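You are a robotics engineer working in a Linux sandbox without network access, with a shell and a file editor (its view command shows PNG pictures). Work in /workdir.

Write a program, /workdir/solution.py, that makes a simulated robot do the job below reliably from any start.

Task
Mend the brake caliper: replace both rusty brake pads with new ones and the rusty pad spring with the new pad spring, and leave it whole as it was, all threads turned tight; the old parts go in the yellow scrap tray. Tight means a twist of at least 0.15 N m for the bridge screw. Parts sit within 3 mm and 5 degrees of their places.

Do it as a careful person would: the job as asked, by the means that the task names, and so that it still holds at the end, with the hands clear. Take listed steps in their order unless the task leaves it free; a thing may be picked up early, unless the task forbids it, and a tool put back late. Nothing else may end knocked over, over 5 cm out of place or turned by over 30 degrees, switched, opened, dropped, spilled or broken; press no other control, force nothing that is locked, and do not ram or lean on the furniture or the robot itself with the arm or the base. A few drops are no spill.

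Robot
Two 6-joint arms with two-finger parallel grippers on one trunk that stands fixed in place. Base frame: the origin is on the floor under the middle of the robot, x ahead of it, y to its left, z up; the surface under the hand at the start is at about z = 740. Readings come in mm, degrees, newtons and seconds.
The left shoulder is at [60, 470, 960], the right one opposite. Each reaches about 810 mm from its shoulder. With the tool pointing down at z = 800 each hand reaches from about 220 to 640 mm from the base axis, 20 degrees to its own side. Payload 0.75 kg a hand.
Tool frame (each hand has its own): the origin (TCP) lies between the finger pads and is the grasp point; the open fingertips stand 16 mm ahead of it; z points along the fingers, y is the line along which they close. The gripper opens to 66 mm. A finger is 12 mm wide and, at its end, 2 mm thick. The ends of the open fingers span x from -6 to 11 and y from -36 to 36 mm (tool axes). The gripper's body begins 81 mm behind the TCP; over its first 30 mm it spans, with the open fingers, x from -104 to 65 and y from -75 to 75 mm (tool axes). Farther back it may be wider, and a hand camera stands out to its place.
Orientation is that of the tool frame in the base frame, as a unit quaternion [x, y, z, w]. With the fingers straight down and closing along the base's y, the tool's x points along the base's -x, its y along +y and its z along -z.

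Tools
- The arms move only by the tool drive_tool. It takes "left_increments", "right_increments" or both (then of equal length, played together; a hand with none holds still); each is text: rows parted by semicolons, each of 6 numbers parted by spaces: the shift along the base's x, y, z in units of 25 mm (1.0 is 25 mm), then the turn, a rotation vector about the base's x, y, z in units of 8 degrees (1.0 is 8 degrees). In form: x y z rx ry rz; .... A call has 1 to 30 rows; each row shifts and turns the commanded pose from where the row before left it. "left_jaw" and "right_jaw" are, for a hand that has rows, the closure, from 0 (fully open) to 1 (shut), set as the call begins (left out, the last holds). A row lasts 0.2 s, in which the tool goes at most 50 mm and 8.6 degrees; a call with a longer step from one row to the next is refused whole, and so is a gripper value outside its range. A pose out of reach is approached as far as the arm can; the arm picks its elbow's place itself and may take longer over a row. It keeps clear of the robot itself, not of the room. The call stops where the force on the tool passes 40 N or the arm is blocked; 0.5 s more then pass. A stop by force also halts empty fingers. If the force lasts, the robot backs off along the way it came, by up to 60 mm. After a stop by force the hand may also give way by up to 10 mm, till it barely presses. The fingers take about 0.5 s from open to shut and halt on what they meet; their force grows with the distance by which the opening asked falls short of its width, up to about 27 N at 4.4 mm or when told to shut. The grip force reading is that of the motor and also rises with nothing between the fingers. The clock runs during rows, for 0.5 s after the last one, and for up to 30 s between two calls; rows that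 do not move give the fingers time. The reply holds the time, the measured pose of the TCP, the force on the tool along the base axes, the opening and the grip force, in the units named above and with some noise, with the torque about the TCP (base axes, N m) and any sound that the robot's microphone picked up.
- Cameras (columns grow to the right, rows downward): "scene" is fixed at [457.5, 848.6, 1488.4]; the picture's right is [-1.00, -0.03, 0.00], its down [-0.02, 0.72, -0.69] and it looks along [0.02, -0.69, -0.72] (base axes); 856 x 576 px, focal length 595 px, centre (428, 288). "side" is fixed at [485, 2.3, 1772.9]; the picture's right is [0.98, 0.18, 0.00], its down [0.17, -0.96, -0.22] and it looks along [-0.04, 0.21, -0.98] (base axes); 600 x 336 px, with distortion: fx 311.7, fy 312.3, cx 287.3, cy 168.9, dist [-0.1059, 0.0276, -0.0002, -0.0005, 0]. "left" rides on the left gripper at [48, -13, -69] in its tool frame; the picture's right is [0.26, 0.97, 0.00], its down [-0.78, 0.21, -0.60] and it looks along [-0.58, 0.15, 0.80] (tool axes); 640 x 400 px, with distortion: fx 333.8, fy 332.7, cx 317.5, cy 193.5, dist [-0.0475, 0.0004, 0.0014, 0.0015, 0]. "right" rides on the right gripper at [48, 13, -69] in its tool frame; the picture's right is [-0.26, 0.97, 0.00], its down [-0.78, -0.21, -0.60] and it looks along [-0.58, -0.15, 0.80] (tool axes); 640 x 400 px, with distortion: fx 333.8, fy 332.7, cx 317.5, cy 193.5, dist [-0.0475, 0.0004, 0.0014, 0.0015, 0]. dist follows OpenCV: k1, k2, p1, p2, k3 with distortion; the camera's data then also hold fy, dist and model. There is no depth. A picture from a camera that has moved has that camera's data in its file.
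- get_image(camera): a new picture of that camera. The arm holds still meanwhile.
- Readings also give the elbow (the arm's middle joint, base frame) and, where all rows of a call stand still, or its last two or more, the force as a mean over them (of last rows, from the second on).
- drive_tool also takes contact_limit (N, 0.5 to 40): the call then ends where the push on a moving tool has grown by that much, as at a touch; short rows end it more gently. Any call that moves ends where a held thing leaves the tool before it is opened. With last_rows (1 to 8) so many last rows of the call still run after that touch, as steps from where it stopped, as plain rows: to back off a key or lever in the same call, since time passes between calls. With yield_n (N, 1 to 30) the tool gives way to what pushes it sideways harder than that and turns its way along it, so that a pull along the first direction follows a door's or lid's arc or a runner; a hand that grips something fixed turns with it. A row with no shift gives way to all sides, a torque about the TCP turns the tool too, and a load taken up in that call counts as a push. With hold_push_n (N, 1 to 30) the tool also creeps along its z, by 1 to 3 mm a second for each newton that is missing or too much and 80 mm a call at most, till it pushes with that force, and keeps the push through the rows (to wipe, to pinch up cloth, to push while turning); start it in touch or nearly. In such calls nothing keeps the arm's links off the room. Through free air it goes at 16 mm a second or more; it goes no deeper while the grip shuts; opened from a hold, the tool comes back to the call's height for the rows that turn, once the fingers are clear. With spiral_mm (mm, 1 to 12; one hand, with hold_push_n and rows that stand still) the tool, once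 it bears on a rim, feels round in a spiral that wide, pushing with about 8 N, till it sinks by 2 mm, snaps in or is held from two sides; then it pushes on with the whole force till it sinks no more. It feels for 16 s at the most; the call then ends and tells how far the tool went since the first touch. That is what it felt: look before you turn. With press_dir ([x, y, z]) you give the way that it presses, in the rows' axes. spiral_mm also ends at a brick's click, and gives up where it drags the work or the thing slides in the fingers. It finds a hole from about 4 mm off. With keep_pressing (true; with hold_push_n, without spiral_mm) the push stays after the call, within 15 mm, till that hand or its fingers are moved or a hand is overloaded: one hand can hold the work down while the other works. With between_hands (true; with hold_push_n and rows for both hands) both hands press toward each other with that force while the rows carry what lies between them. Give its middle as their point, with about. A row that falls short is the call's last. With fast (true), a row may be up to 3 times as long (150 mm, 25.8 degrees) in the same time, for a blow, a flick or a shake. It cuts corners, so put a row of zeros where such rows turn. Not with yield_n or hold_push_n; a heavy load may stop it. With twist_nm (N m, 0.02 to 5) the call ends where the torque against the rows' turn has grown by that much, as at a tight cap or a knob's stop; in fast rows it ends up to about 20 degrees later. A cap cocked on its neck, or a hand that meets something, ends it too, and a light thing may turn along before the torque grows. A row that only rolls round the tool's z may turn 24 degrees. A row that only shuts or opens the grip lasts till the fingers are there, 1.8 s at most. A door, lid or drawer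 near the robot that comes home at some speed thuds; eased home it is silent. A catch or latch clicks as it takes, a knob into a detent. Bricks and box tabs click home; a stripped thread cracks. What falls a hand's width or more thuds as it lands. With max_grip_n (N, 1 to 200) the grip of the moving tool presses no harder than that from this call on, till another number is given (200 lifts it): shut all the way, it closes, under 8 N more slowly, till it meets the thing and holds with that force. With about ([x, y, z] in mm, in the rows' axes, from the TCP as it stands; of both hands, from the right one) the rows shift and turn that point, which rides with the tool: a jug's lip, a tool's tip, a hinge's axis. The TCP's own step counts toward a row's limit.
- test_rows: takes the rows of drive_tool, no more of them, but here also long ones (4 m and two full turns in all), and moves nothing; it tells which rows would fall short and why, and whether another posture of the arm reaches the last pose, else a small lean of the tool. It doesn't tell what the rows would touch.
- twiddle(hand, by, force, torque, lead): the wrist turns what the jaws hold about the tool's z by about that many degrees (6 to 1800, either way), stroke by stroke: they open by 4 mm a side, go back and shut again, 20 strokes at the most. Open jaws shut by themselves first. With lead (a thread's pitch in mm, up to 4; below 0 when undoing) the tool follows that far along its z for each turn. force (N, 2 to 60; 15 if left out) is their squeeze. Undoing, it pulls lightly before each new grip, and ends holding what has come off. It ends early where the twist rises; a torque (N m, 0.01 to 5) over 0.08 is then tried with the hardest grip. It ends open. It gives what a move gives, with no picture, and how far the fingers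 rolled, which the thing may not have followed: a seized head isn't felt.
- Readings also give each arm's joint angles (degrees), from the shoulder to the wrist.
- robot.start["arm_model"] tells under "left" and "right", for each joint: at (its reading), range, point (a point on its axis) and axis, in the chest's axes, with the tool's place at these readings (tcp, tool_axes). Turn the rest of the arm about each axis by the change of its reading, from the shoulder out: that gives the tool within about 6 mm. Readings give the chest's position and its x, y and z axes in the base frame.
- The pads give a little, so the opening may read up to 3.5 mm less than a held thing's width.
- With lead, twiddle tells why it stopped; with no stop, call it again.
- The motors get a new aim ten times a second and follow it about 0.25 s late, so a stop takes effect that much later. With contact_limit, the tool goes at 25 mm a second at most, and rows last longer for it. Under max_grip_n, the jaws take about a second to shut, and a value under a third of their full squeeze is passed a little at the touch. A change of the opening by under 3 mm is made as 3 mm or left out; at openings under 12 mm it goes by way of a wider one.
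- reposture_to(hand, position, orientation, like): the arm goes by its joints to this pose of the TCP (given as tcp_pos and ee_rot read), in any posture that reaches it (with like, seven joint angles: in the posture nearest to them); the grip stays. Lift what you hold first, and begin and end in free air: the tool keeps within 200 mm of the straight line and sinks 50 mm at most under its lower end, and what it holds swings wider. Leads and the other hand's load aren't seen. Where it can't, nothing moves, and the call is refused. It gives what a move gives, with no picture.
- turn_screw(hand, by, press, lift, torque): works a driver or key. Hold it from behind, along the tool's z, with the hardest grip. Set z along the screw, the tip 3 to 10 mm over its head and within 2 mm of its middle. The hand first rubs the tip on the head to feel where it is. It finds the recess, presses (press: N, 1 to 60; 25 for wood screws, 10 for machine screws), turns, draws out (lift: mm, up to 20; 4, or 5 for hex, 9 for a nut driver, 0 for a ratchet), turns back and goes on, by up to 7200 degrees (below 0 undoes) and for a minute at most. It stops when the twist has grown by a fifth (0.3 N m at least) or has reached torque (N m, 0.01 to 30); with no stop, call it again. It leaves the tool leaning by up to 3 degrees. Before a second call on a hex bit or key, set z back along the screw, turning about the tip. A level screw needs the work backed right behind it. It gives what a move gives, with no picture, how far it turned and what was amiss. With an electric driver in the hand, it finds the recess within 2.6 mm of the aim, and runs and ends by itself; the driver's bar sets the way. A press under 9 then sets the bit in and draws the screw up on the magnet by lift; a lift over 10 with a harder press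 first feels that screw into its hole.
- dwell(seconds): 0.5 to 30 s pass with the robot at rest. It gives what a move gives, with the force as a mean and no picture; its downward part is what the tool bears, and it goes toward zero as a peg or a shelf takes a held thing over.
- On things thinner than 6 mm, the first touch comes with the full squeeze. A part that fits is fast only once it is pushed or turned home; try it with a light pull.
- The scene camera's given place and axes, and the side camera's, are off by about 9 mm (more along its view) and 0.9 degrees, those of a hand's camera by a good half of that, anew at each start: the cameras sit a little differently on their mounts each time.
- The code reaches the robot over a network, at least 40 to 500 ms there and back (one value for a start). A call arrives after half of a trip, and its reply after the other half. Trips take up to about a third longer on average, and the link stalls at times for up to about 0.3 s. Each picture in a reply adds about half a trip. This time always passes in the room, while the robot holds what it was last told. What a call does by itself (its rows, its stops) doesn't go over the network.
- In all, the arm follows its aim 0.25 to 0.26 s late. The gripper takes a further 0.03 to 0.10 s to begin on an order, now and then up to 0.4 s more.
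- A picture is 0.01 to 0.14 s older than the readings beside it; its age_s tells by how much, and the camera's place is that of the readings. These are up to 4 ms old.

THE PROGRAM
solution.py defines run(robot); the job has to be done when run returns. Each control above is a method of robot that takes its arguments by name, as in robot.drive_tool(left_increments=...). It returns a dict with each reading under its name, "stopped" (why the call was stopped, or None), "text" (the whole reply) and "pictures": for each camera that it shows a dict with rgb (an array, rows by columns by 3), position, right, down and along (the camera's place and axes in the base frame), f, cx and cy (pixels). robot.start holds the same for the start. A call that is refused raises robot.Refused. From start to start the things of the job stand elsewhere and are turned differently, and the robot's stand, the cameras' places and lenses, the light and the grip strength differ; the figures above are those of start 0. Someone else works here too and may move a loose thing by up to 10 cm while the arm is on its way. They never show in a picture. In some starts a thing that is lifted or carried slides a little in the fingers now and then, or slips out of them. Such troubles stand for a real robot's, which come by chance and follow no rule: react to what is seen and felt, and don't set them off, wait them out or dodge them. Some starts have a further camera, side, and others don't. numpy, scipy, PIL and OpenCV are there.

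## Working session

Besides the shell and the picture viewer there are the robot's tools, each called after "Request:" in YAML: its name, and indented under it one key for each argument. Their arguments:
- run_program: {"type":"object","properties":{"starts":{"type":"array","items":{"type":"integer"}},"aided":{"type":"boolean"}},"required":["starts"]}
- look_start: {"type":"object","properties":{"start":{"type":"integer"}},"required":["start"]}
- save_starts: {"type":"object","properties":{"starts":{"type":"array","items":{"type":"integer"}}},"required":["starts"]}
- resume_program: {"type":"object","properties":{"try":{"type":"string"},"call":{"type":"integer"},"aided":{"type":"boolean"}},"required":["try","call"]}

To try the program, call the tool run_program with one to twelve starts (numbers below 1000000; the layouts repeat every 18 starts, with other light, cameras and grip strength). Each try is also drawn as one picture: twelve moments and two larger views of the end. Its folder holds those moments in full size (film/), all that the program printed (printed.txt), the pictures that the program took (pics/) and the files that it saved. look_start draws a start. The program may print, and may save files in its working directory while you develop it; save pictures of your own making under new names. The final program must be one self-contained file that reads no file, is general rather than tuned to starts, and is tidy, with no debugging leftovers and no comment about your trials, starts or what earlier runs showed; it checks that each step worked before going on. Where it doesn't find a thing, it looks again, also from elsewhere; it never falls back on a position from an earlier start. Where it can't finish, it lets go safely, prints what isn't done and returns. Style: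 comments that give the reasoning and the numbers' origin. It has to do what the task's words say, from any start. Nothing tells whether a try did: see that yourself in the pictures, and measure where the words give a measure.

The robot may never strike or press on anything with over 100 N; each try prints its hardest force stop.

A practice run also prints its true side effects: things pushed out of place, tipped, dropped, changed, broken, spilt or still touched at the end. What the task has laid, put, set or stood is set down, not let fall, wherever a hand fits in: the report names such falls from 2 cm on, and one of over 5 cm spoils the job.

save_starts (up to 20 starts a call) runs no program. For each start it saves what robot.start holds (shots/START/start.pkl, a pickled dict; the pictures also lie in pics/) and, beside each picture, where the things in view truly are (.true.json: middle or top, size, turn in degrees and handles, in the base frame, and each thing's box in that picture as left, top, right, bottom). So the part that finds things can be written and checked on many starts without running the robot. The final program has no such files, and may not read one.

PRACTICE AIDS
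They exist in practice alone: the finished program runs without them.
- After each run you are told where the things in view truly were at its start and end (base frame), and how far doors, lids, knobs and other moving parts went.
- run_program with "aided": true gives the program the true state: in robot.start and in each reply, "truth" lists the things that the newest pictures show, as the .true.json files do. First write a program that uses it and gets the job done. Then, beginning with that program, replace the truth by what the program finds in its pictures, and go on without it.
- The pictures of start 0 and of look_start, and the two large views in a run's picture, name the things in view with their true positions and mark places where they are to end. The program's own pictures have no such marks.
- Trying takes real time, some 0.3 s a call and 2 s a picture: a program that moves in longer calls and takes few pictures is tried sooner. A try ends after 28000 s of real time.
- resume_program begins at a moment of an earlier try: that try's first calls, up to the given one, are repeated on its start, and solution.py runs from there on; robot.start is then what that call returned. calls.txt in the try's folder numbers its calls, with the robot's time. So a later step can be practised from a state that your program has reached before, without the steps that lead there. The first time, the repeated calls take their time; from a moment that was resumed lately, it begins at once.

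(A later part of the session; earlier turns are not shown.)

Request:
run_program:
  starts: [160,161,162,163,164,165,166,167,168,169,170,171]

```text
start 160: the program ran to its end; ended at 2617 s after 1424 calls; force stops 0; side effects: none; picture: runs/061_start160/film.png
truly, at the start (base frame, mm): new brake pad middle [498.0, -310.0, 776.0], turned -90.0 degrees; new brake pad middle [552.0, -310.0, 776.0], turned -90.0 degrees; new pad spring middle [605.0, -332.0, 746.0], turned -88.0 degrees; pad bridge middle [475.0, -50.0, 844.0], turned -90.0 degrees; bridge screw middle [475.0, 6.0, 843.0], turned -90.0 degrees; rusty brake pad middle [456.0, -50.0, 816.0], turned -90.0 degrees; rusty brake pad middle [494.0, -50.0, 816.0], turned 90.0 degrees; rusty pad spring middle [475.0, -50.0, 836.0], turned -90.0 degrees; scrap top [485.0, 230.0, 744.0], turned -88.0 degrees; yellow scrap tray middle [485.0, 230.0, 760.0], turned -88.0 degrees
truly, at the end (base frame, mm): new brake pad middle [457.0, -49.0, 816.0], turned -90.0 degrees; new brake pad middle [494.0, -49.0, 816.0], turned 90.0 degrees; new pad spring middle [475.0, -49.0, 836.0], turned -90.0 degrees; pad bridge middle [475.0, -50.0, 844.0], turned -90.0 degrees; bridge screw middle [475.0, 6.0, 843.0], turned -41.0 degrees; bridge screw middle [475.0, -106.0, 843.0], turned -104.0 degrees; rusty brake pad middle [501.0, 266.0, 776.0], turned 72.0 degrees; rusty brake pad middle [533.0, 232.0, 776.0], turned 92.0 degrees; rusty pad spring middle [453.0, 264.0, 750.0], turned 72.0 degrees; scrap top [485.0, 230.0, 744.0], turned -88.0 degrees; green t-handle hex key middle [320.0, -364.0, 800.0], turned -180.0 degrees; yellow scrap tray middle [485.0, 230.0, 760.0], turned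 -88.0 degrees
find the parts
undo the far screw
loosen the hinge screw
swing the bridge aside
scrap the rusty spring
scrap the first rusty pad
scrap the second rusty pad
fit the first new pad
  the new pad slipped out of the fingers; trying again
  the new pad is not where it was; trying again
fit the second new pad
  the new pad is not where it was; trying again
fit the new spring
swing the bridge back
drop the far screw into its hole
tighten the far screw
  the far screw took up to 0.23 N m
tighten the hinge screw
  the hinge screw took up to 0.22 N m
The caliper is mended.

start 161: the program ran to its end; ended at 2222 s after 1270 calls; force stops 0; side effects: none; picture: runs/061_start161/film.png
truly, at the start (base frame, mm): new brake pad middle [498.0, -210.0, 776.0], turned -90.0 degrees; new brake pad middle [552.0, -210.0, 776.0], turned -90.0 degrees; new pad spring middle [707.0, -195.0, 746.0], turned 125.0 degrees; pad bridge middle [475.0, 50.0, 844.0], turned -90.0 degrees; bridge screw middle [475.0, 106.0, 843.0], turned -90.0 degrees; bridge screw middle [475.0, -6.0, 843.0], turned -90.0 degrees; rusty brake pad middle [456.0, 50.0, 816.0], turned -90.0 degrees; rusty brake pad middle [493.0, 50.0, 816.0], turned 90.0 degrees; rusty pad spring middle [475.0, 50.0, 836.0], turned -90.0 degrees; scrap top [485.0, 330.0, 744.0], turned -88.0 degrees; green t-handle hex key middle [320.0, -264.0, 800.0], turned -180.0 degrees; yellow scrap tray middle [485.0, 330.0, 760.0], turned -88.0 degrees; caliper leaflet middle [727.0, 133.0, 873.0], turned -86.0 degrees
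truly, at the end (base frame, mm): new brake pad middle [493.0, 50.0, 816.0], turned 90.0 degrees; new brake pad middle [457.0, 50.0, 816.0], turned -90.0 degrees; new pad spring middle [476.0, 49.0, 836.0], turned 90.0 degrees; pad bridge middle [475.0, 50.0, 844.0], turned -90.0 degrees; bridge screw middle [475.0, 106.0, 843.0], turned -106.0 degrees; bridge screw middle [475.0, -6.0, 843.0], turned 176.0 degrees; rusty brake pad middle [440.0, 292.0, 776.0], turned -87.0 degrees; rusty brake pad middle [455.0, 364.0, 776.0], turned 133.0 degrees; rusty pad spring middle [519.0, 365.0, 750.0], turned -88.0 degrees; scrap top [485.0, 330.0, 744.0], turned -88.0 degrees; green t-handle hex key middle [320.0, -264.0, 800.0], turned -180.0 degrees; yellow scrap tray middle [485.0, 330.0, 760.0], turned -88.0 degrees
find the parts
undo the far screw
loosen the hinge screw
swing the bridge aside
scrap the rusty spring
scrap the first rusty pad
scrap the second rusty pad
fit the first new pad
fit the second new pad
fit the new spring
swing the bridge back
drop the far screw into its hole
tighten the far screw
  the far screw took up to 0.26 N m
tighten the hinge screw
  the hinge screw took up to 0.24 N m
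The caliper is mended.

start 162: the program ran to its end; ended at 1863 s after 981 calls; force stops 0; side effects: none; picture: runs/061_start162/film.png
truly, at the start (base frame, mm): new brake pad middle [498.0, -110.0, 776.0], turned -90.0 degrees; new brake pad middle [552.0, -110.0, 776.0], turned -90.0 degrees; new pad spring middle [417.0, -27.0, 746.0], turned 41.0 degrees; pad bridge middle [475.0, 150.0, 844.0], turned -90.0 degrees; bridge screw middle [475.0, 206.0, 843.0], turned -90.0 degrees; bridge screw middle [475.0, 94.0, 843.0], turned -90.0 degrees; rusty brake pad middle [456.0, 150.0, 816.0], turned -90.0 degrees; rusty brake pad middle [494.0, 150.0, 816.0], turned 90.0 degrees; rusty pad spring middle [475.0, 150.0, 836.0], turned -90.0 degrees; scrap top [485.0, 430.0, 744.0], turned -88.0 degrees; green t-handle hex key middle [320.0, -164.0, 800.0], turned -180.0 degrees; yellow scrap tray middle [485.0, 430.0, 760.0], turned -88.0 degrees
truly, at the end (base frame, mm): new brake pad middle [494.0, 149.0, 816.0], turned 90.0 degrees; new brake pad middle [457.0, 149.0, 816.0], turned -90.0 degrees; new pad spring middle [476.0, 149.0, 836.0], turned 89.0 degrees; pad bridge middle [475.0, 150.0, 844.0], turned -90.0 degrees; bridge screw middle [475.0, 206.0, 843.0], turned -109.0 degrees; bridge screw middle [475.0, 94.0, 843.0], turned -38.0 degrees; rusty brake pad middle [540.0, 395.0, 776.0], turned -88.0 degrees; rusty brake pad middle [470.0, 464.0, 776.0], turned 172.0 degrees; rusty pad spring middle [458.0, 391.0, 750.0], turned -108.0 degrees; scrap top [486.0, 430.0, 744.0], turned -88.0 degrees; green t-handle hex key middle [320.0, -164.0, 800.0], turned -180.0 degrees; yellow scrap tray middle [486.0, 430.0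, 760.0], turned -88.0 degrees
find the parts
undo the far screw
loosen the hinge screw
swing the bridge aside
scrap the rusty spring
scrap the first rusty pad
scrap the second rusty pad
fit the first new pad
fit the second new pad
fit the new spring
swing the bridge back
drop the far screw into its hole
tighten the far screw
  the far screw took up to 0.27 N m
tighten the hinge screw
  the hinge screw took up to 0.31 N m
The caliper is mended.

start 163: the program ran to its end; ended at 2504 s after 1189 calls; force stops 0; side effects: none; picture: runs/061_start163/film.png
truly, at the start (base frame, mm): new brake pad middle [498.0, -410.0, 776.0], turned -90.0 degrees; new brake pad middle [552.0, -410.0, 776.0], turned -90.0 degrees; new pad spring middle [593.0, -133.0, 746.0], turned -68.0 degrees; pad bridge middle [475.0, -150.0, 844.0], turned -90.0 degrees; bridge screw middle [475.0, -94.0, 843.0], turned -90.0 degrees; bridge screw middle [475.0, -206.0, 843.0], turned -90.0 degrees; rusty brake pad middle [457.0, -150.0, 816.0], turned -90.0 degrees; rusty brake pad middle [494.0, -150.0, 816.0], turned 90.0 degrees; rusty pad spring middle [475.0, -150.0, 836.0], turned -90.0 degrees; scrap top [485.0, 130.0, 744.0], turned -88.0 degrees; green t-handle hex key middle [320.0, -464.0, 800.0], turned -180.0 degrees; yellow scrap tray middle [485.0, 130.0, 760.0], turned -88.0 degrees
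truly, at the end (base frame, mm): new brake pad middle [457.0, -149.0, 816.0], turned -90.0 degrees; new brake pad middle [494.0, -149.0, 816.0], turned 90.0 degrees; new pad spring middle [476.0, -150.0, 836.0], turned -90.0 degrees; pad bridge middle [475.0, -149.0, 844.0], turned -90.0 degrees; bridge screw middle [475.0, -94.0, 843.0], turned -12.0 degrees; bridge screw middle [475.0, -206.0, 843.0], turned -107.0 degrees; rusty brake pad middle [503.0, 95.0, 776.0], turned -28.0 degrees; rusty brake pad middle [437.0, 110.0, 776.0], turned 92.0 degrees; rusty pad spring middle [516.0, 167.0, 750.0], turned -108.0 degrees; scrap top [485.0, 130.0, 744.0], turned -88.0 degrees; green t-handle hex key middle [320.0, -464.0, 800.0], turned -180.0 degrees
find the parts
undo the far screw
loosen the hinge screw
swing the bridge aside
scrap the rusty spring
scrap the first rusty pad
scrap the second rusty pad
fit the first new pad
fit the second new pad
fit the new spring
swing the bridge back
drop the far screw into its hole
tighten the far screw
  the far screw took up to 0.21 N m
tighten the hinge screw
  the hinge screw took up to 0.24 N m
The caliper is mended.

start 164: the program ran to its end; ended at 2615 s after 1409 calls; force stops 0; side effects: none; picture: runs/061_start164/film.png
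truly, at the start (base frame, mm): new brake pad middle [498.0, -210.0, 776.0], turned -90.0 degrees; new brake pad middle [552.0, -210.0, 776.0], turned -90.0 degrees; new pad spring middle [699.0, -262.0, 746.0], turned -103.0 degrees; pad bridge middle [475.0, 50.0, 844.0], turned -90.0 degrees; bridge screw middle [475.0, 106.0, 843.0], turned -90.0 degrees; bridge screw middle [475.0, -6.0, 843.0], turned -90.0 degrees; rusty brake pad middle [456.0, 50.0, 816.0], turned -90.0 degrees; rusty brake pad middle [494.0, 50.0, 816.0], turned 90.0 degrees; rusty pad spring middle [475.0, 50.0, 836.0], turned -90.0 degrees; scrap top [485.0, 330.0, 744.0], turned -88.0 degrees; green t-handle hex key middle [320.0, -264.0, 800.0], turned -180.0 degrees; yellow scrap tray middle [485.0, 330.0, 760.0], turned -88.0 degrees; caliper leaflet middle [755.0, 31.0, 873.0], turned -84.0 degrees
truly, at the end (base frame, mm): new brake pad middle [494.0, 49.0, 816.0], turned 90.0 degrees; new brake pad middle [457.0, 49.0, 816.0], turned -90.0 degrees; new pad spring middle [475.0, 49.0, 836.0], turned 90.0 degrees; pad bridge middle [475.0, 50.0, 844.0], turned -90.0 degrees; bridge screw middle [475.0, 106.0, 843.0], turned -111.0 degrees; bridge screw middle [475.0, -6.0, 843.0], turned 72.0 degrees; rusty brake pad middle [538.0, 296.0, 776.0], turned -88.0 degrees; rusty brake pad middle [516.0, 385.0, 776.0], turned -48.0 degrees; rusty pad spring middle [453.0, 329.0, 750.0], turned -108.0 degrees; scrap top [485.0, 330.0, 744.0], turned -88.0 degrees; green t-handle hex key middle [320.0, -264.0, 800.0], turned -180.0 degrees; yellow scrap tray middle [485.0, 330.0, 760.0], turned -88.0 degrees
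find the parts
undo the far screw
loosen the hinge screw
swing the bridge aside
scrap the rusty spring
scrap the first rusty pad
scrap the second rusty pad
fit the first new pad
fit the second new pad
fit the new spring
swing the bridge back
drop the far screw into its hole
tighten the far screw
  the far screw took up to 0.22 N m
tighten the hinge screw
  the hinge screw took up to 0.32 N m
The caliper is mended.

start 165: the program ran to its end; ended at 3242 s after 1560 calls; force stops 1, the hardest at 40 N; side effects: none; picture: runs/061_start165/film.png
truly, at the start (base frame, mm): new brake pad middle [498.0, -210.0, 776.0], turned -90.0 degrees; new brake pad middle [552.0, -210.0, 776.0], turned -90.0 degrees; new pad spring middle [322.0, 9.0, 746.0], turned 88.0 degrees; pad bridge middle [475.0, 50.0, 844.0], turned -90.0 degrees; bridge screw middle [475.0, 106.0, 843.0], turned -90.0 degrees; bridge screw middle [475.0, -6.0, 843.0], turned -90.0 degrees; rusty brake pad middle [456.0, 50.0, 816.0], turned -90.0 degrees; rusty brake pad middle [494.0, 50.0, 816.0], turned 90.0 degrees; rusty pad spring middle [475.0, 50.0, 836.0], turned -90.0 degrees; scrap top [485.0, 330.0, 744.0], turned -88.0 degrees; green t-handle hex key middle [320.0, -264.0, 800.0], turned -180.0 degrees; yellow scrap tray middle [485.0, 330.0, 760.0], turned -88.0 degrees
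truly, at the end (base frame, mm): new brake pad middle [494.0, 49.0, 816.0], turned 90.0 degrees; new brake pad middle [457.0, 50.0, 816.0], turned -90.0 degrees; new pad spring middle [475.0, 51.0, 836.0], turned 90.0 degrees; pad bridge middle [475.0, 50.0, 844.0], turned -90.0 degrees; bridge screw middle [475.0, 106.0, 843.0], turned -117.0 degrees; bridge screw middle [475.0, -6.0, 843.0], turned 32.0 degrees; rusty brake pad middle [535.0, 314.0, 776.0], turned 92.0 degrees; rusty brake pad middle [503.0, 313.0, 776.0], turned -88.0 degrees; rusty pad spring middle [456.0, 328.0, 750.0], turned -88.0 degrees; scrap top [486.0, 330.0, 744.0], turned -88.0 degrees; green t-handle hex key middle [320.0, -264.0, 800.0], turned -180.0 degrees; yellow scrap tray middle [486.0, 330.0, 760.0], turned -88.0 degrees
find the parts
undo the far screw
loosen the hinge screw
swing the bridge aside
scrap the rusty spring
scrap the first rusty pad
scrap the second rusty pad
  the rusty pad slipped out of the fingers; trying again
fit the first new pad
fit the second new pad
fit the new spring
  the new spring is not where it was; trying again
  the new spring slipped out of the fingers; trying again
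swing the bridge back
drop the far screw into its hole
tighten the far screw
  the far screw took up to 0.23 N m
tighten the hinge screw
  the hinge screw took up to 0.31 N m
The caliper is mended.

start 166: the program ran to its end; ended at 2805 s after 1547 calls; force stops 0; side effects: none; picture: runs/061_start166/film.png
truly, at the start (base frame, mm): new brake pad middle [498.0, -210.0, 776.0], turned -90.0 degrees; new brake pad middle [552.0, -210.0, 776.0], turned -90.0 degrees; new pad spring middle [430.0, -100.0, 746.0], turned 155.0 degrees; pad bridge middle [475.0, 50.0, 844.0], turned -90.0 degrees; bridge screw middle [475.0, 106.0, 843.0], turned -90.0 degrees; bridge screw middle [475.0, -6.0, 843.0], turned -90.0 degrees; rusty brake pad middle [456.0, 50.0, 816.0], turned -90.0 degrees; rusty brake pad middle [494.0, 50.0, 816.0], turned 90.0 degrees; rusty pad spring middle [475.0, 50.0, 836.0], turned -90.0 degrees; scrap top [485.0, 330.0, 744.0], turned -88.0 degrees; green t-handle hex key middle [320.0, -264.0, 800.0], turned -180.0 degrees; yellow scrap tray middle [485.0, 330.0, 760.0], turned -88.0 degrees
truly, at the end (base frame, mm): new brake pad middle [493.0, 49.0, 816.0], turned 90.0 degrees; new brake pad middle [457.0, 49.0, 816.0], turned -90.0 degrees; new pad spring middle [474.0, 50.0, 836.0], turned -90.0 degrees; pad bridge middle [475.0, 50.0, 844.0], turned -90.0 degrees; bridge screw middle [475.0, 106.0, 843.0], turned -104.0 degrees; bridge screw middle [475.0, -6.0, 843.0], turned -152.0 degrees; rusty brake pad middle [439.0, 294.0, 776.0], turned -87.0 degrees; rusty brake pad middle [468.0, 347.0, 776.0], turned -68.0 degrees; rusty pad spring middle [519.0, 367.0, 750.0], turned -88.0 degrees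; scrap top [485.0, 330.0, 744.0], turned -88.0 degrees; green t-handle hex key middle [320.0, -264.0, 800.0], turned -180.0 degrees; yellow scrap tray middle [485.0, 330.0, 760.0], turned -88.0 degrees
find the parts
undo the far screw
loosen the hinge screw
swing the bridge aside
scrap the rusty spring
scrap the first rusty pad
scrap the second rusty pad
  the rusty pad does not come free; trying again
fit the first new pad
fit the second new pad
fit the new spring
swing the bridge back
drop the far screw into its hole
tighten the far screw
  the far screw took up to 0.20 N m
tighten the hinge screw
  the hinge screw took up to 0.23 N m
The caliper is mended.

start 167: the program ran to its end; ended at 2816 s after 1205 calls; force stops 0; side effects: none; picture: runs/061_start167/film.png
truly, at the start (base frame, mm): new brake pad middle [498.0, -310.0, 776.0], turned -90.0 degrees; new brake pad middle [552.0, -310.0, 776.0], turned -90.0 degrees; new pad spring middle [436.0, -272.0, 746.0], turned 76.0 degrees; pad bridge middle [475.0, -50.0, 844.0], turned -90.0 degrees; bridge screw middle [475.0, 6.0, 843.0], turned -90.0 degrees; bridge screw middle [475.0, -106.0, 843.0], turned -90.0 degrees; rusty brake pad middle [457.0, -50.0, 816.0], turned -90.0 degrees; rusty brake pad middle [494.0, -50.0, 816.0], turned 90.0 degrees; rusty pad spring middle [475.0, -50.0, 836.0], turned -90.0 degrees; scrap top [485.0, 230.0, 744.0], turned -88.0 degrees; green t-handle hex key middle [320.0, -364.0, 800.0], turned -180.0 degrees; yellow scrap tray middle [485.0, 230.0, 760.0], turned -88.0 degrees
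truly, at the end (base frame, mm): new brake pad middle [494.0, -49.0, 816.0], turned 90.0 degrees; new brake pad middle [457.0, -49.0, 816.0], turned -90.0 degrees; new pad spring middle [477.0, -49.0, 836.0], turned 90.0 degrees; pad bridge middle [475.0, -50.0, 844.0], turned -90.0 degrees; bridge screw middle [475.0, 6.0, 843.0], turned -147.0 degrees; bridge screw middle [475.0, -106.0, 843.0], turned -112.0 degrees; rusty brake pad middle [502.0, 267.0, 776.0], turned 72.0 degrees; rusty brake pad middle [537.0, 232.0, 776.0], turned 93.0 degrees; rusty pad spring middle [454.0, 264.0, 750.0], turned 72.0 degrees; scrap top [485.0, 230.0, 744.0], turned -88.0 degrees; green t-handle hex key middle [320.0, -364.0, 800.0], turned -180.0 degrees; yellow scrap tray middle [485.0, 230.0, 760.0], turned -88.0 degrees
find the parts
undo the far screw
loosen the hinge screw
swing the bridge aside
scrap the rusty spring
scrap the first rusty pad
scrap the second rusty pad
fit the first new pad
fit the second new pad
fit the new spring
swing the bridge back
drop the far screw into its hole
tighten the far screw
  the far screw took up to 0.28 N m
tighten the hinge screw
  the hinge screw took up to 0.29 N m
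The caliper is mended.

start 168: the program ran to its end; ended at 2421 s after 1419 calls; force stops 0; side effects: none; picture: runs/061_start168/film.png
truly, at the start (base frame, mm): new brake pad middle [498.0, -210.0, 776.0], turned -90.0 degrees; new brake pad middle [552.0, -210.0, 776.0], turned -90.0 degrees; new pad spring middle [418.0, -237.0, 746.0], turned 118.0 degrees; pad bridge middle [475.0, 50.0, 844.0], turned -90.0 degrees; bridge screw middle [475.0, 106.0, 843.0], turned -90.0 degrees; bridge screw middle [475.0, -6.0, 843.0], turned -90.0 degrees; rusty brake pad middle [456.0, 50.0, 816.0], turned -90.0 degrees; rusty brake pad middle [493.0, 50.0, 816.0], turned 90.0 degrees; rusty pad spring middle [475.0, 50.0, 836.0], turned -90.0 degrees; scrap top [485.0, 330.0, 744.0], turned -88.0 degrees; green t-handle hex key middle [320.0, -264.0, 800.0], turned -180.0 degrees; yellow scrap tray middle [485.0, 330.0, 760.0], turned -88.0 degrees; caliper leaflet middle [699.0, 202.0, 873.0], turned -87.0 degrees
truly, at the end (base frame, mm): new brake pad middle [493.0, 50.0, 816.0], turned 90.0 degrees; new brake pad middle [457.0, 50.0, 816.0], turned -90.0 degrees; new pad spring middle [474.0, 49.0, 836.0], turned -90.0 degrees; pad bridge middle [475.0, 50.0, 844.0], turned -90.0 degrees; bridge screw middle [475.0, 106.0, 843.0], turned -106.0 degrees; bridge screw middle [475.0, -6.0, 843.0], turned 144.0 degrees; rusty brake pad middle [537.0, 296.0, 776.0], turned -87.0 degrees; rusty brake pad middle [452.0, 381.0, 776.0], turned 52.0 degrees; rusty pad spring middle [456.0, 292.0, 750.0], turned -108.0 degrees; scrap top [485.0, 330.0, 744.0], turned -88.0 degrees; green t-handle hex key middle [320.0, -264.0, 800.0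], turned -180.0 degrees; yellow scrap tray middle [485.0, 330.0, 760.0], turned -88.0 degrees
find the parts
undo the far screw
loosen the hinge screw
swing the bridge aside
scrap the rusty spring
scrap the first rusty pad
scrap the second rusty pad
fit the first new pad
fit the second new pad
fit the new spring
swing the bridge back
drop the far screw into its hole
tighten the far screw
  the far screw took up to 0.27 N m
tighten the hinge screw
  the hinge screw took up to 0.26 N m
The caliper is mended.

start 169: the program ran to its end; ended at 3028 s after 1466 calls; force stops 0; side effects: none; picture: runs/061_start169/film.png
truly, at the start (base frame, mm): new brake pad middle [498.0, -210.0, 776.0], turned -90.0 degrees; new brake pad middle [552.0, -210.0, 776.0], turned -90.0 degrees; new pad spring middle [375.0, 91.0, 746.0], turned 59.0 degrees; pad bridge middle [475.0, 50.0, 844.0], turned -90.0 degrees; bridge screw middle [475.0, 106.0, 843.0], turned -90.0 degrees; bridge screw middle [475.0, -6.0, 843.0], turned -90.0 degrees; rusty brake pad middle [456.0, 50.0, 816.0], turned -90.0 degrees; rusty brake pad middle [494.0, 50.0, 816.0], turned 90.0 degrees; rusty pad spring middle [475.0, 50.0, 836.0], turned -90.0 degrees; scrap top [485.0, 330.0, 744.0], turned -88.0 degrees; green t-handle hex key middle [320.0, -264.0, 800.0], turned -180.0 degrees; yellow scrap tray middle [485.0, 330.0, 760.0], turned -88.0 degrees; caliper leaflet middle [729.0, -30.0, 873.0], turned -96.0 degrees
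truly, at the end (base frame, mm): new brake pad middle [493.0, 49.0, 816.0], turned 90.0 degrees; new brake pad middle [457.0, 49.0, 816.0], turned -90.0 degrees; new pad spring middle [475.0, 50.0, 836.0], turned 90.0 degrees; pad bridge middle [475.0, 50.0, 844.0], turned -90.0 degrees; bridge screw middle [475.0, 106.0, 843.0], turned -105.0 degrees; bridge screw middle [475.0, -6.0, 843.0], turned -156.0 degrees; rusty brake pad middle [535.0, 295.0, 776.0], turned -88.0 degrees; rusty brake pad middle [515.0, 387.0, 776.0], turned -48.0 degrees; rusty pad spring middle [455.0, 326.0, 750.0], turned -108.0 degrees; scrap top [485.0, 330.0, 744.0], turned -88.0 degrees; green t-handle hex key middle [320.0, -264.0, 800.0], turned -180.0 degrees; yellow scrap tray middle [485.0, 330.0, 760.0], turned -88.0 degrees
find the parts
undo the far screw
loosen the hinge screw
swing the bridge aside
scrap the rusty spring
scrap the first rusty pad
  the rusty pad slipped out of the fingers; trying again
scrap the second rusty pad
fit the first new pad
fit the second new pad
fit the new spring
swing the bridge back
drop the far screw into its hole
tighten the far screw
  the far screw took up to 0.17 N m
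tighten the hinge screw
  the hinge screw took up to 0.20 N m
The caliper is mended.

start 170: the program ran to its end; ended at 2685 s after 1429 calls; force stops 0; side effects: none; picture: runs/061_start170/film.png
truly, at the start (base frame, mm): new brake pad middle [498.0, -210.0, 776.0], turned -90.0 degrees; new brake pad middle [552.0, -210.0, 776.0], turned -90.0 degrees; new pad spring middle [415.0, -166.0, 746.0], turned 22.0 degrees; pad bridge middle [475.0, 50.0, 844.0], turned -90.0 degrees; bridge screw middle [475.0, 106.0, 843.0], turned -90.0 degrees; bridge screw middle [475.0, -6.0, 843.0], turned -90.0 degrees; rusty brake pad middle [456.0, 50.0, 816.0], turned -90.0 degrees; rusty brake pad middle [494.0, 50.0, 816.0], turned 90.0 degrees; rusty pad spring middle [475.0, 50.0, 836.0], turned -90.0 degrees; scrap top [485.0, 330.0, 744.0], turned -88.0 degrees; green t-handle hex key middle [320.0, -264.0, 800.0], turned -180.0 degrees; yellow scrap tray middle [485.0, 330.0, 760.0], turned -88.0 degrees; caliper leaflet middle [743.0, 10.0, 873.0], turned -93.0 degrees
truly, at the end (base frame, mm): new brake pad middle [494.0, 49.0, 816.0], turned 90.0 degrees; new brake pad middle [456.0, 49.0, 816.0], turned -90.0 degrees; new pad spring middle [474.0, 50.0, 836.0], turned 90.0 degrees; pad bridge middle [475.0, 50.0, 844.0], turned -90.0 degrees; bridge screw middle [475.0, 106.0, 843.0], turned -100.0 degrees; bridge screw middle [475.0, -6.0, 843.0], turned 169.0 degrees; rusty brake pad middle [536.0, 296.0, 776.0], turned -88.0 degrees; rusty brake pad middle [504.0, 295.0, 776.0], turned -88.0 degrees; rusty pad spring middle [453.0, 346.0, 750.0], turned -108.0 degrees; scrap top [485.0, 330.0, 744.0], turned -88.0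 degrees; green t-handle hex key middle [320.0, -264.0, 800.0], turned -180.0 degrees; yellow scrap tray middle [485.0, 330.0, 760.0], turned -88.0 degrees
find the parts
undo the far screw
loosen the hinge screw
swing the bridge aside
scrap the rusty spring
scrap the first rusty pad
scrap the second rusty pad
fit the first new pad
fit the second new pad
fit the new spring
  the new spring sits askew; trying again
  the new spring sits askew; trying again
swing the bridge back
drop the far screw into its hole
tighten the far screw
  the far screw took up to 0.23 N m
tighten the hinge screw
  the hinge screw took up to 0.24 N m
The caliper is mended.

start 171: the program ran to its end; ended at 2162 s after 1268 calls; force stops 0; side effects: none; picture: runs/061_start171/film.png
truly, at the start (base frame, mm): new brake pad middle [548.0, -360.0, 776.0], turned -90.0 degrees; new brake pad middle [602.0, -360.0, 776.0], turned -90.0 degrees; new pad spring middle [412.0, -190.0, 746.0], turned 88.0 degrees; pad bridge middle [525.0, -100.0, 844.0], turned -90.0 degrees; bridge screw middle [525.0, -44.0, 843.0], turned -90.0 degrees; bridge screw middle [525.0, -156.0, 843.0], turned -90.0 degrees; rusty brake pad middle [507.0, -100.0, 816.0], turned -90.0 degrees; rusty brake pad middle [544.0, -100.0, 816.0], turned 90.0 degrees; rusty pad spring middle [525.0, -100.0, 836.0], turned -90.0 degrees; scrap top [535.0, 180.0, 744.0], turned -88.0 degrees; green t-handle hex key middle [370.0, -414.0, 800.0], turned -180.0 degrees; yellow scrap tray middle [535.0, 180.0, 760.0], turned -88.0 degrees
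truly, at the end (base frame, mm): new brake pad middle [544.0, -99.0, 816.0], turned 90.0 degrees; new brake pad middle [507.0, -99.0, 816.0], turned -90.0 degrees; new pad spring middle [526.0, -99.0, 836.0], turned 90.0 degrees; pad bridge middle [525.0, -100.0, 844.0], turned -90.0 degrees; bridge screw middle [525.0, -44.0, 843.0], turned -135.0 degrees; bridge screw middle [525.0, -156.0, 843.0], turned -104.0 degrees; rusty brake pad middle [566.0, 217.0, 776.0], turned -89.0 degrees; rusty brake pad middle [503.0, 127.0, 776.0], turned 132.0 degrees; rusty pad spring middle [503.0, 215.0, 750.0], turned 72.0 degrees; scrap top [535.0, 180.0, 744.0], turned -88.0 degrees; green t-handle hex key middle [370.0, -414.0, 800.0], turned -180.0 degrees
find the parts
undo the far screw
loosen the hinge screw
swing the bridge aside
scrap the rusty spring
scrap the first rusty pad
scrap the second rusty pad
fit the first new pad
fit the second new pad
fit the new spring
swing the bridge back
drop the far screw into its hole
tighten the far screw
  the far screw took up to 0.24 N m
tighten the hinge screw
  the hinge screw took up to 0.24 N m
The caliper is mended.
```

View /workdir/runs/061_start169/film.png

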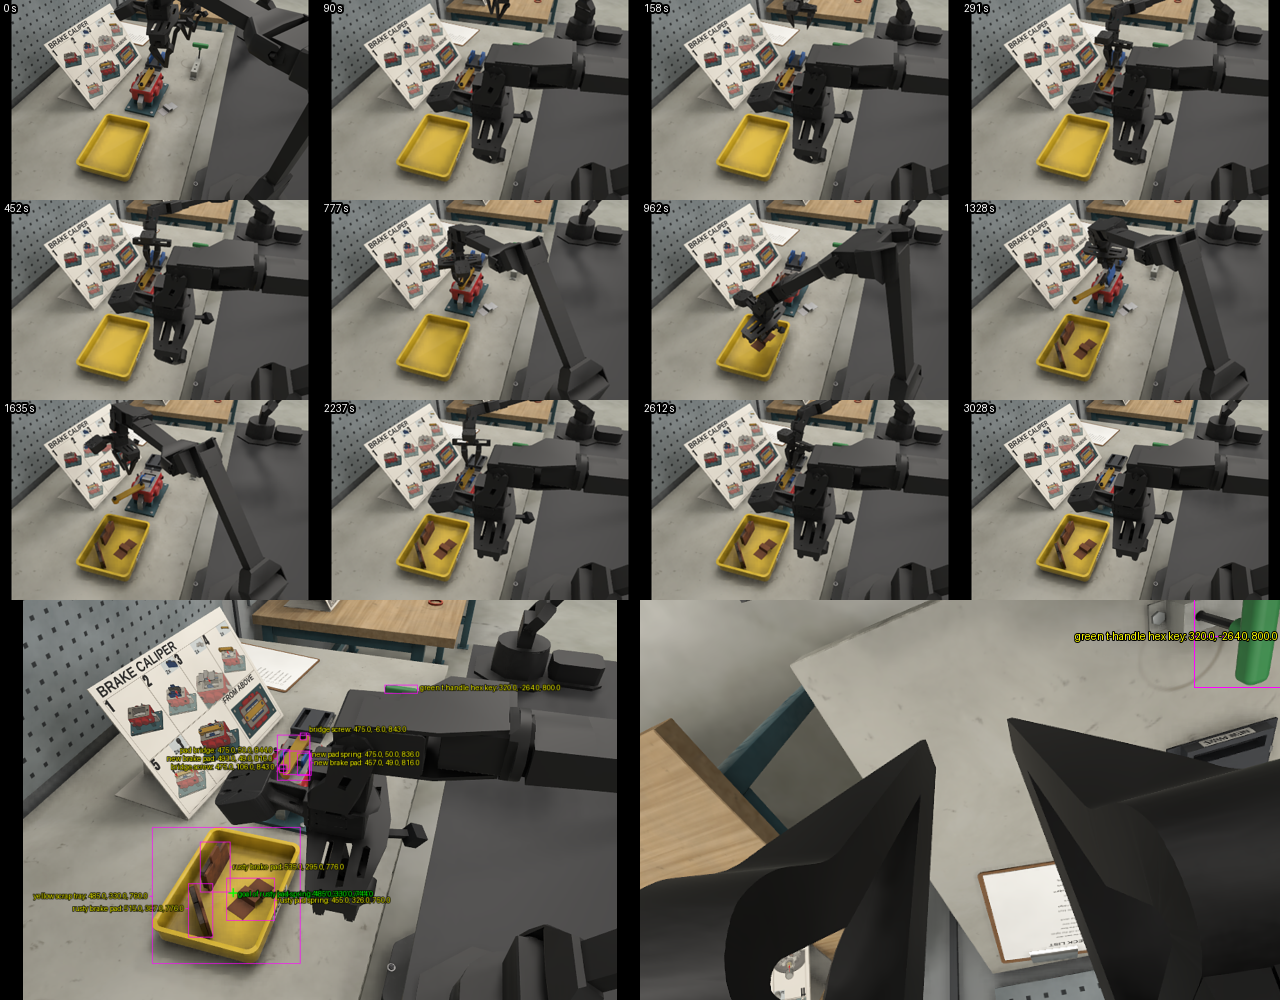

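```bash
cd /workdir && cp solution.py solution_061.py && ls runs/061_start169 && tail -n 30 runs/061_start169/calls.txt | cut -c1-220; ls; cat x_dev.py
```

```text
calls.txt
film
film.png
pics
printed.txt
solution.py
1437 2972.8 s drive_tool
1438 2974.9 s drive_tool
1439 2977.1 s drive_tool
1440 2979.1 s drive_tool
1441 2980.2 s reposture_to
1442 2983.1 s drive_tool
1443 2984.2 s drive_tool
1444 2985.4 s drive_tool
1445 2986.5 s drive_tool
1446 2987.6 s drive_tool
1447 2988.8 s drive_tool
1448 2989.9 s drive_tool
1449 2991.9 s drive_tool
1450 2993.6 s drive_tool
1451 2995.2 s drive_tool
1452 2996.9 s drive_tool
1453 2998.6 s drive_tool
1454 3000.3 s drive_tool
1455 3001.9 s drive_tool
1456 3003.7 s drive_tool
1457 3005.4 s drive_tool
1458 3007.2 s drive_tool
1459 3008.9 s drive_tool
1460 3010.6 s drive_tool
1461 3012.3 s drive_tool
1462 3013.5 s drive_tool
1463 3014.6 s reposture_to
1464 3016.5 s drive_tool
1465 3023.5 s drive_tool
1466 3027.5 s drive_tool
__pycache__
an1.py
an2.py
an3.py
an4.py
an5.py
an6.py
bd.sh
bf.sh
build.sh
cal0.pkl
cal1.pkl
carry.py
d3
dev.py
drv.py
ed.py
finger.pkl
fv.py
kin.py
layouts.py
lg.py
lib0.py
m1.txt
m2.txt
m_boss.py
m_cal.py
m_cal2.py
m_finger.py
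m_kin.py
m_rack.py
m_spring.py
m_steel.py
m_tray.py
meas.py
mk.sh
mkck.py
mock.py
mon.txt
mont.py
old
pics
pl6.py
plot.py
runs
s014.pkl
s015.pkl
s016.pkl
sag.py
shots
shv.py
solution.py
solution_061.py
src
src_025
src_045
src_054
src_058
src_060
st1.py
start0
summ.py
t1.py
t2.py
t_cover.py
t_dbg.py
t_drv.py
t_ends.py
t_flip.py
t_flip2.py
t_h2.py
t_hand.py
t_holes.py
t_hunt.py
t_lift.py
t_n2.py
t_niche.py
t_reach.py
t_reach2.py
t_refit.py
t_room.py
t_sw.py
t_tmp.py
t_tmp2.py
t_wit.py
trs.py
trs2.py
tru.py
trv.sh
tw.py
v
wv.py
wv2.py
x1.py
x2.py
x3.py
x4.py
x5.py
x6.py
x7.py
x8.py
x_bdrop.py
x_carry.py
x_common.py
x_dev.py
x_drop.py
x_flip.py
x_slip.py
x_sw.py
x_tw.py
zoom.py


# ---- development harness ----
import pickle as _pk, time as _tm, traceback as _tb, builtins as _bi
np.set_printoptions(precision=1, suppress=True, linewidth=250)
RESUME = None
STOP_AFTER = None
LIMIT = 4500
_T = open('trace.txt', 'w', buffering=1)
_S = dict(calls=0, time=0., truth=None, pics=0, job=None, origin=None, depth=0)
def tr(*a): _bi.print('%4d %5.0f' % (_S['calls'], _S['time']), *a, file=_T)
def print(*a): tr('##', *a); (a and str(a[0]).startswith(('  ', 'Stopped', 'The ', 'Not'))) and _bi.print('%d %.0fs' % (_S['calls'], _S['time']), *a)
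class _Spy:
    def __init__(s, robot): s._r, s.start, s.Refused = robot, robot.start, robot.Refused
    def __getattr__(s, name):
        f = getattr(s._r, name)
        def g(**k):
            _S['calls'] += 1
            if _S['time'] > LIMIT: raise RuntimeError('harness time limit')
            try: r = f(**k)
            except s.Refused as e: tr('REFUSED', name, e); raise
            _S['time'] = r.get('time', _S['time'])
            if name == 'get_image':
                _S['pics'] += 1; t = r.get('truth'); _S['truth'] = t['things'] if isinstance(t, dict) else t; _S['data'] = r['pictures'][k['camera']]
            else:
                extra = [l for l in r['text'].split('\n') if not l.startswith(('chest', 'left_', 'right_', 'time', 'left ', 'right '))]
                if r.get('stopped') or 'out of reach' in r['text'] or 'sound' in r['text'] or 'hear' in r['text']: tr('REPLY', name, r.get('stopped'), '|', ' '.join(extra)[:200])
            return r
        return g
_NAMES = {'new pad': ('new brake pad', 0), 'rusty pad': ('rusty brake pad', 0), 'new spring': ('new pad spring', 6.3), 'rusty spring': ('rusty pad spring', 6.3),
          'bridge': ('pad bridge', 8), 'hinge screw': ('bridge screw', -8.5), 'far screw': ('bridge screw', -8.5), 'scrap tray': ('yellow scrap tray', 20)}
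def _rel(thing):
    job = _S['job']; P = thing.place()
    if job.caliper.known():
        C = job.caliper.place(); C = C @ pose(rotation=rot_z(180 * (C[0, 0] < 0))); P = inv(C) @ P
    return P
def _vs(thing):
    if thing.name not in _NAMES or not thing.known(): return ''
    n, dz = _NAMES[thing.name]; P = _rel(thing); c = carry(P, (0, 0, dz)); s = 'at %s yaw %.0f tilt %.0f' % (c, yaw_of(P), angle_between(P[:3, 2], EZ))
    ts = [t for t in _S['truth'] or [] if t['name'] == n]
    if ts and _S['origin'] is not None:
        t = min(ts, key=lambda t: norm(t['centre'] - _S['origin'] - c))
        s += ' ERR %s yaw %.0f tilt %s' % (c - (t['centre'] - _S['origin']), wrapped(yaw_of(P) - t['yaw'] - 90, 180), t.get('tilt'))
    return s
_fits = []
_fit = fit
def fit(*a, **k): r = _fit(*a, **k); _S['fit'] = r; return r
def _wrap(cls, name, before=None, after=None):
    f = getattr(cls, name)
    def g(self, *a, **k):
        if before: before(self, *a, **k)
        r = f(self, *a, **k)
        if after: after(r, self, *a, **k)
        return r
    setattr(cls, name, g)
def _state(job):
    ref = lambda b: None if b is None else ('arm', job.arms.index(b)) if b in job.arms else ('thing', job.things.index(b))
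    plain = lambda o, skip: {k: v for k, v in vars(o).items() if k not in skip and isinstance(v, (int, float, str, bool, np.ndarray, np.generic, type(None)))}
    return dict(state=job.state.copy(), doubt=job.doubt.copy(), things=[(ref(t.base), plain(t, ('errors', 'base', 'span', 'paint'))) for t in job.things],
                arms=[(ref(a.held), plain(a, ('errors', 'held', 'span'))) for a in job.arms], busy=ref(job.busy), job=plain(job, ('state', 'doubt', 'busy')), casts=job.casts)
def _restore(job, st):
    de = lambda r: None if r is None else (job.arms if r[0] == 'arm' else job.things)[r[1]]
    job.state[:] = st['state']; job.doubt[:] = st['doubt']; job.busy = de(st['busy']); vars(job).update(st['job']); job.casts = st['casts']
    for t, (b, v) in zip(job.things, st['things']): vars(t).update(v); t.base = de(b)
    for a, (h, v) in zip(job.arms, st['arms']): vars(a).update(v); a.held = de(h)
def _b_learn(self, picture, arm, thing, along=(), **k): _S['pre'] = _state(self); _S['was'] = inv(arm.camera()) @ thing.place()
def _a_learn(ok, self, picture, arm, thing, along=(), **k):
    f = _S['fit']; now = inv(arm.camera()) @ thing.place(); d = change_between(np.eye(4), inv(_S['was']) @ now, thing.shape.middle)
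    tr('  learn#%d p%d' % (len(_fits), _S['pics']), arm.side[0], thing.name, 'ok' if ok else 'NO', '%d/%.2f' % (f.count, f.share), 'd %.1f/%.1f' % (norm(d[:3]), norm(d[3:])), _vs(thing))
    st = _S['pre']; st['doubt'] = st['doubt'].astype(np.float32)
    _fits.append(dict(pic=_S['pics'], call=_S['calls'], side=arm.side, thing=self.things.index(thing) if thing in self.things else None, along=[self.things.index(x) for x in along], k=k, st=st, ok=ok, truth=_S['truth']))
_wrap(Cell, 'learn', _b_learn, _a_learn)
_pics = {}
def _a_pic(p, self, camera): _pics[_S['pics']] = dict(_S['data'], rgb=cv2.imencode('.jpg', np.asarray(_S['data']['rgb'], np.uint8), [1, 97, cv2.IMWRITE_JPEG_SAMPLING_FACTOR, cv2.IMWRITE_JPEG_SAMPLING_FACTOR_444])[1], camera=camera)
_wrap(Cell, 'picture', None, _a_pic)
_drv = []
_wrap(Arm, 'drive', lambda self, aims, *a, **k: _S.update(d0=(self.joints.copy(), self.aim.copy())), lambda r, self, aims, *a, **k: _drv.append(dict(
    side=self.side, call=_S['calls'], t=_S['time'], q0=_S['d0'][0], aim0=_S['d0'][1], aims=np.array(aims), q=self.joints.copy(), aim=self.aim.copy(), sag=self.sag.copy(), touching=self.touching,
    held=bool(self.held), stop=r, k=k, M=self.reply[self.side + '_moment'], F=self.reply[self.side + '_wrist_force'], gap=self.gap)))
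_wrap(Arm, 'settle', lambda self, *a, **k: _S.update(c0=_S['calls']), lambda r, self, target, s=0, u=0, point=TIP, **k: tr('  settle', r, _S['calls'] - _S['c0'], self.miss(target, point)))
_wrap(Arm, 'lower', None, lambda r, self, target, e=0, point=TIP, *a, **k: tr('  lower %.1f' % r, self.miss(target, point)))
_wrap(Arm, 'shut', None, lambda r, self: tr('  shut %.1f force %.0f' % (self.gap, self.reply[self.side + '_gripper_force'])))
_wrap(Handler, 'pick', lambda self, arm, part, g: tr('pick', part.name, arm.side, 'w', g.width, 'x%.1f' % g.extra, 'lean %.0f' % angle_between((part.place() @ g.pose)[:3, 2], -EZ), arm.rough_joints(part.place() @ g.pose).round(), _vs(part)))
_wrap(Handler, 'set_down', lambda self, arm, base, local: tr('set_down', base and base.name, local[:3, 3], '%.0f' % yaw_of(local)))
_wrap(Handler, 'release', lambda self, arm, base, local, d: tr('release', _vs(arm.held), 'lead', (arm.aim - arm.joints - arm.sag)))
_wrap(Mover, 'find', lambda self, thing, *a, **k: tr('find', thing.name), lambda r, self, thing, *a, **k: tr('found', r, r and thing.place()[:3, 3], r and round(yaw_of(thing.place()))))
_wit = []
_wrap(Mover, 'witnesses', None, lambda r, self, point: _wit.append(dict(pics=list(range(_S['pics'] - len(r) + 1, _S['pics'] + 1)), cams=[w.camera for w in r], st=_state(self), truth=_S['truth'], point=point)))
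_wrap(Mover, 'whereabouts', lambda self, part, near: tr('whereabouts', part.name, near), lambda r, self, part, near: (_wit[-1].update(thing=self.things.index(part), found=r), tr(' wit#%d' % (len(_wit) - 1), *['%s up %s' % (p[:3, 3], p[2, :3]) for p in r])))
_wrap(Job, 'locate', None, lambda r, self, part: tr('located', r, part.base and part.base.name, r and part.place()[2, :3], _vs(part)))
_wrap(Handler, 'plan_aside', None, lambda r, self, part, *a: tr('aside', r[0].side, 'rel', r[1].pose[:3, 2], 'tip', carry(r[1].pose, TIP), 'w', r[1].width, 'to', r[2][:3, 3], 'up', r[2][2, :3], 'lean %.0f' % angle_between((r[2] @ r[1].pose)[:3, 2], -EZ)))
_wrap(Handler, 'refit', lambda self, p, arm: _S.update(was0=arm.held.on(arm)), lambda r, self, p, arm: tr('  refit', change_between(_S['was0'], arm.held.on(arm), TIP), 'gap %.1f' % arm.gap))
_wrap(Spinner, '__init__', None, lambda r, self, *a: tr('spinner', self.arm.side, self.lean, self.low, self.high))
_wrap(Spinner, 'let_go', lambda self, held: tr(' stroke', 'ok' if held else 'MISS', 'gap %.1f' % self.arm.gap, 'flats', self.flats, 'rise %.1f' % self.rise()))
_wrap(Spinner, 'force_on', None, lambda r, self, a: tr(' twist %.2f' % r))
_job_init, _steps, _attempt, _run = Job.__init__, Job.steps, Job.attempt, run
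def _init(self, robot):
    _job_init(self, robot); _S['job'] = self
    if RESUME:
        ck = _pk.load(open(RESUME, 'rb')); _restore(self, ck['st']); _S.update(calls=ck['calls'], origin=ck['origin'], first=ck['step'], album=ck['album'])
        self.album = [(np.unpackbits(g).reshape(400, 640) > 0, Lens(dict(l, rgb=np.zeros((400, 640)))), c) for g, l, c in ck['album']]
        r = robot.dwell(seconds=.5)
        for a in self.arms: a.note(r)
Job.__init__ = _init
def _my_steps(self):
    st = _steps(self); _S['names'] = [n for n, _ in st]; _S['k'] = _S.get('first', 0)
    return st[_S['k']:STOP_AFTER]
Job.steps = _my_steps
def _my_attempt(self, step):
    alb = [(np.packbits(g), dict(f=l.focal[0], fy=l.focal[1], cx=l.centre[0], cy=l.centre[1], dist=l.dist), c) for g, l, c in self.album]
    _pk.dump(dict(st=_state(self), calls=_S['calls'], origin=_S['origin'], step=_S['k'], album=alb), open('ck%02d.pkl' % _S['k'], 'wb'))
    tr('CHECKPOINT', _S['k']); _S['k'] += 1
    return _attempt(self, step)
Job.attempt = _my_attempt
def run(robot):
    spy = _Spy(robot); t0 = _tm.time()
    global RESUME
    if isinstance(RESUME, list):
        r = robot.dwell(seconds=.5); here = np.r_[r['left_tcp_pos'], r['right_tcp_pos']]
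        def off(p):
            st = _pk.load(open(p, 'rb'))['st']; s0 = _pk.load(open(p.rsplit('/', 1)[0] + '/start.pkl', 'rb'))
            class R: start = s0
            return norm(here - np.concatenate([Arm(R, side).forward(v['joints'])[:3, 3] for side, (_, v) in zip(('left', 'right'), st['arms'])]))
        RESUME = min(RESUME, key=off); _bi.print('resume', RESUME[14:], '%.1f' % off(RESUME))
    if RESUME: spy.start = _pk.load(open(RESUME.rsplit('/', 1)[0] + '/start.pkl', 'rb'))
    else:
        t = robot.start.get('truth'); t = t['things'] if isinstance(t, dict) else t
        b = [x for x in t or [] if x['name'] == 'pad bridge']
        if b: _S['origin'] = np.array([*b[0]['centre'][:2], 740.])
    _pk.dump(dict(spy.start), open('start.pkl', 'wb'))
    try: _run(spy)
    except Exception: e = _tb.format_exc(); tr(e); _bi.print(e[-700:])
    finally:
        _pk.dump(dict(fits=_fits, pics=_pics, drv=_drv, wit=_wit), open('fits.pkl', 'wb'))
        _bi.print('calls %d pics %d sim %.0fs real %.0fs cpu %.0fs' % (_S['calls'], _S['pics'], _S['time'], _tm.time() - t0, _tm.process_time()))
_wrap(Job, 'sort_out', None, lambda r, self, f, things, *a: tr('sorted', *['%s %.0f' % (t.name, yaw_of(t.place())) for t in things]))
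```

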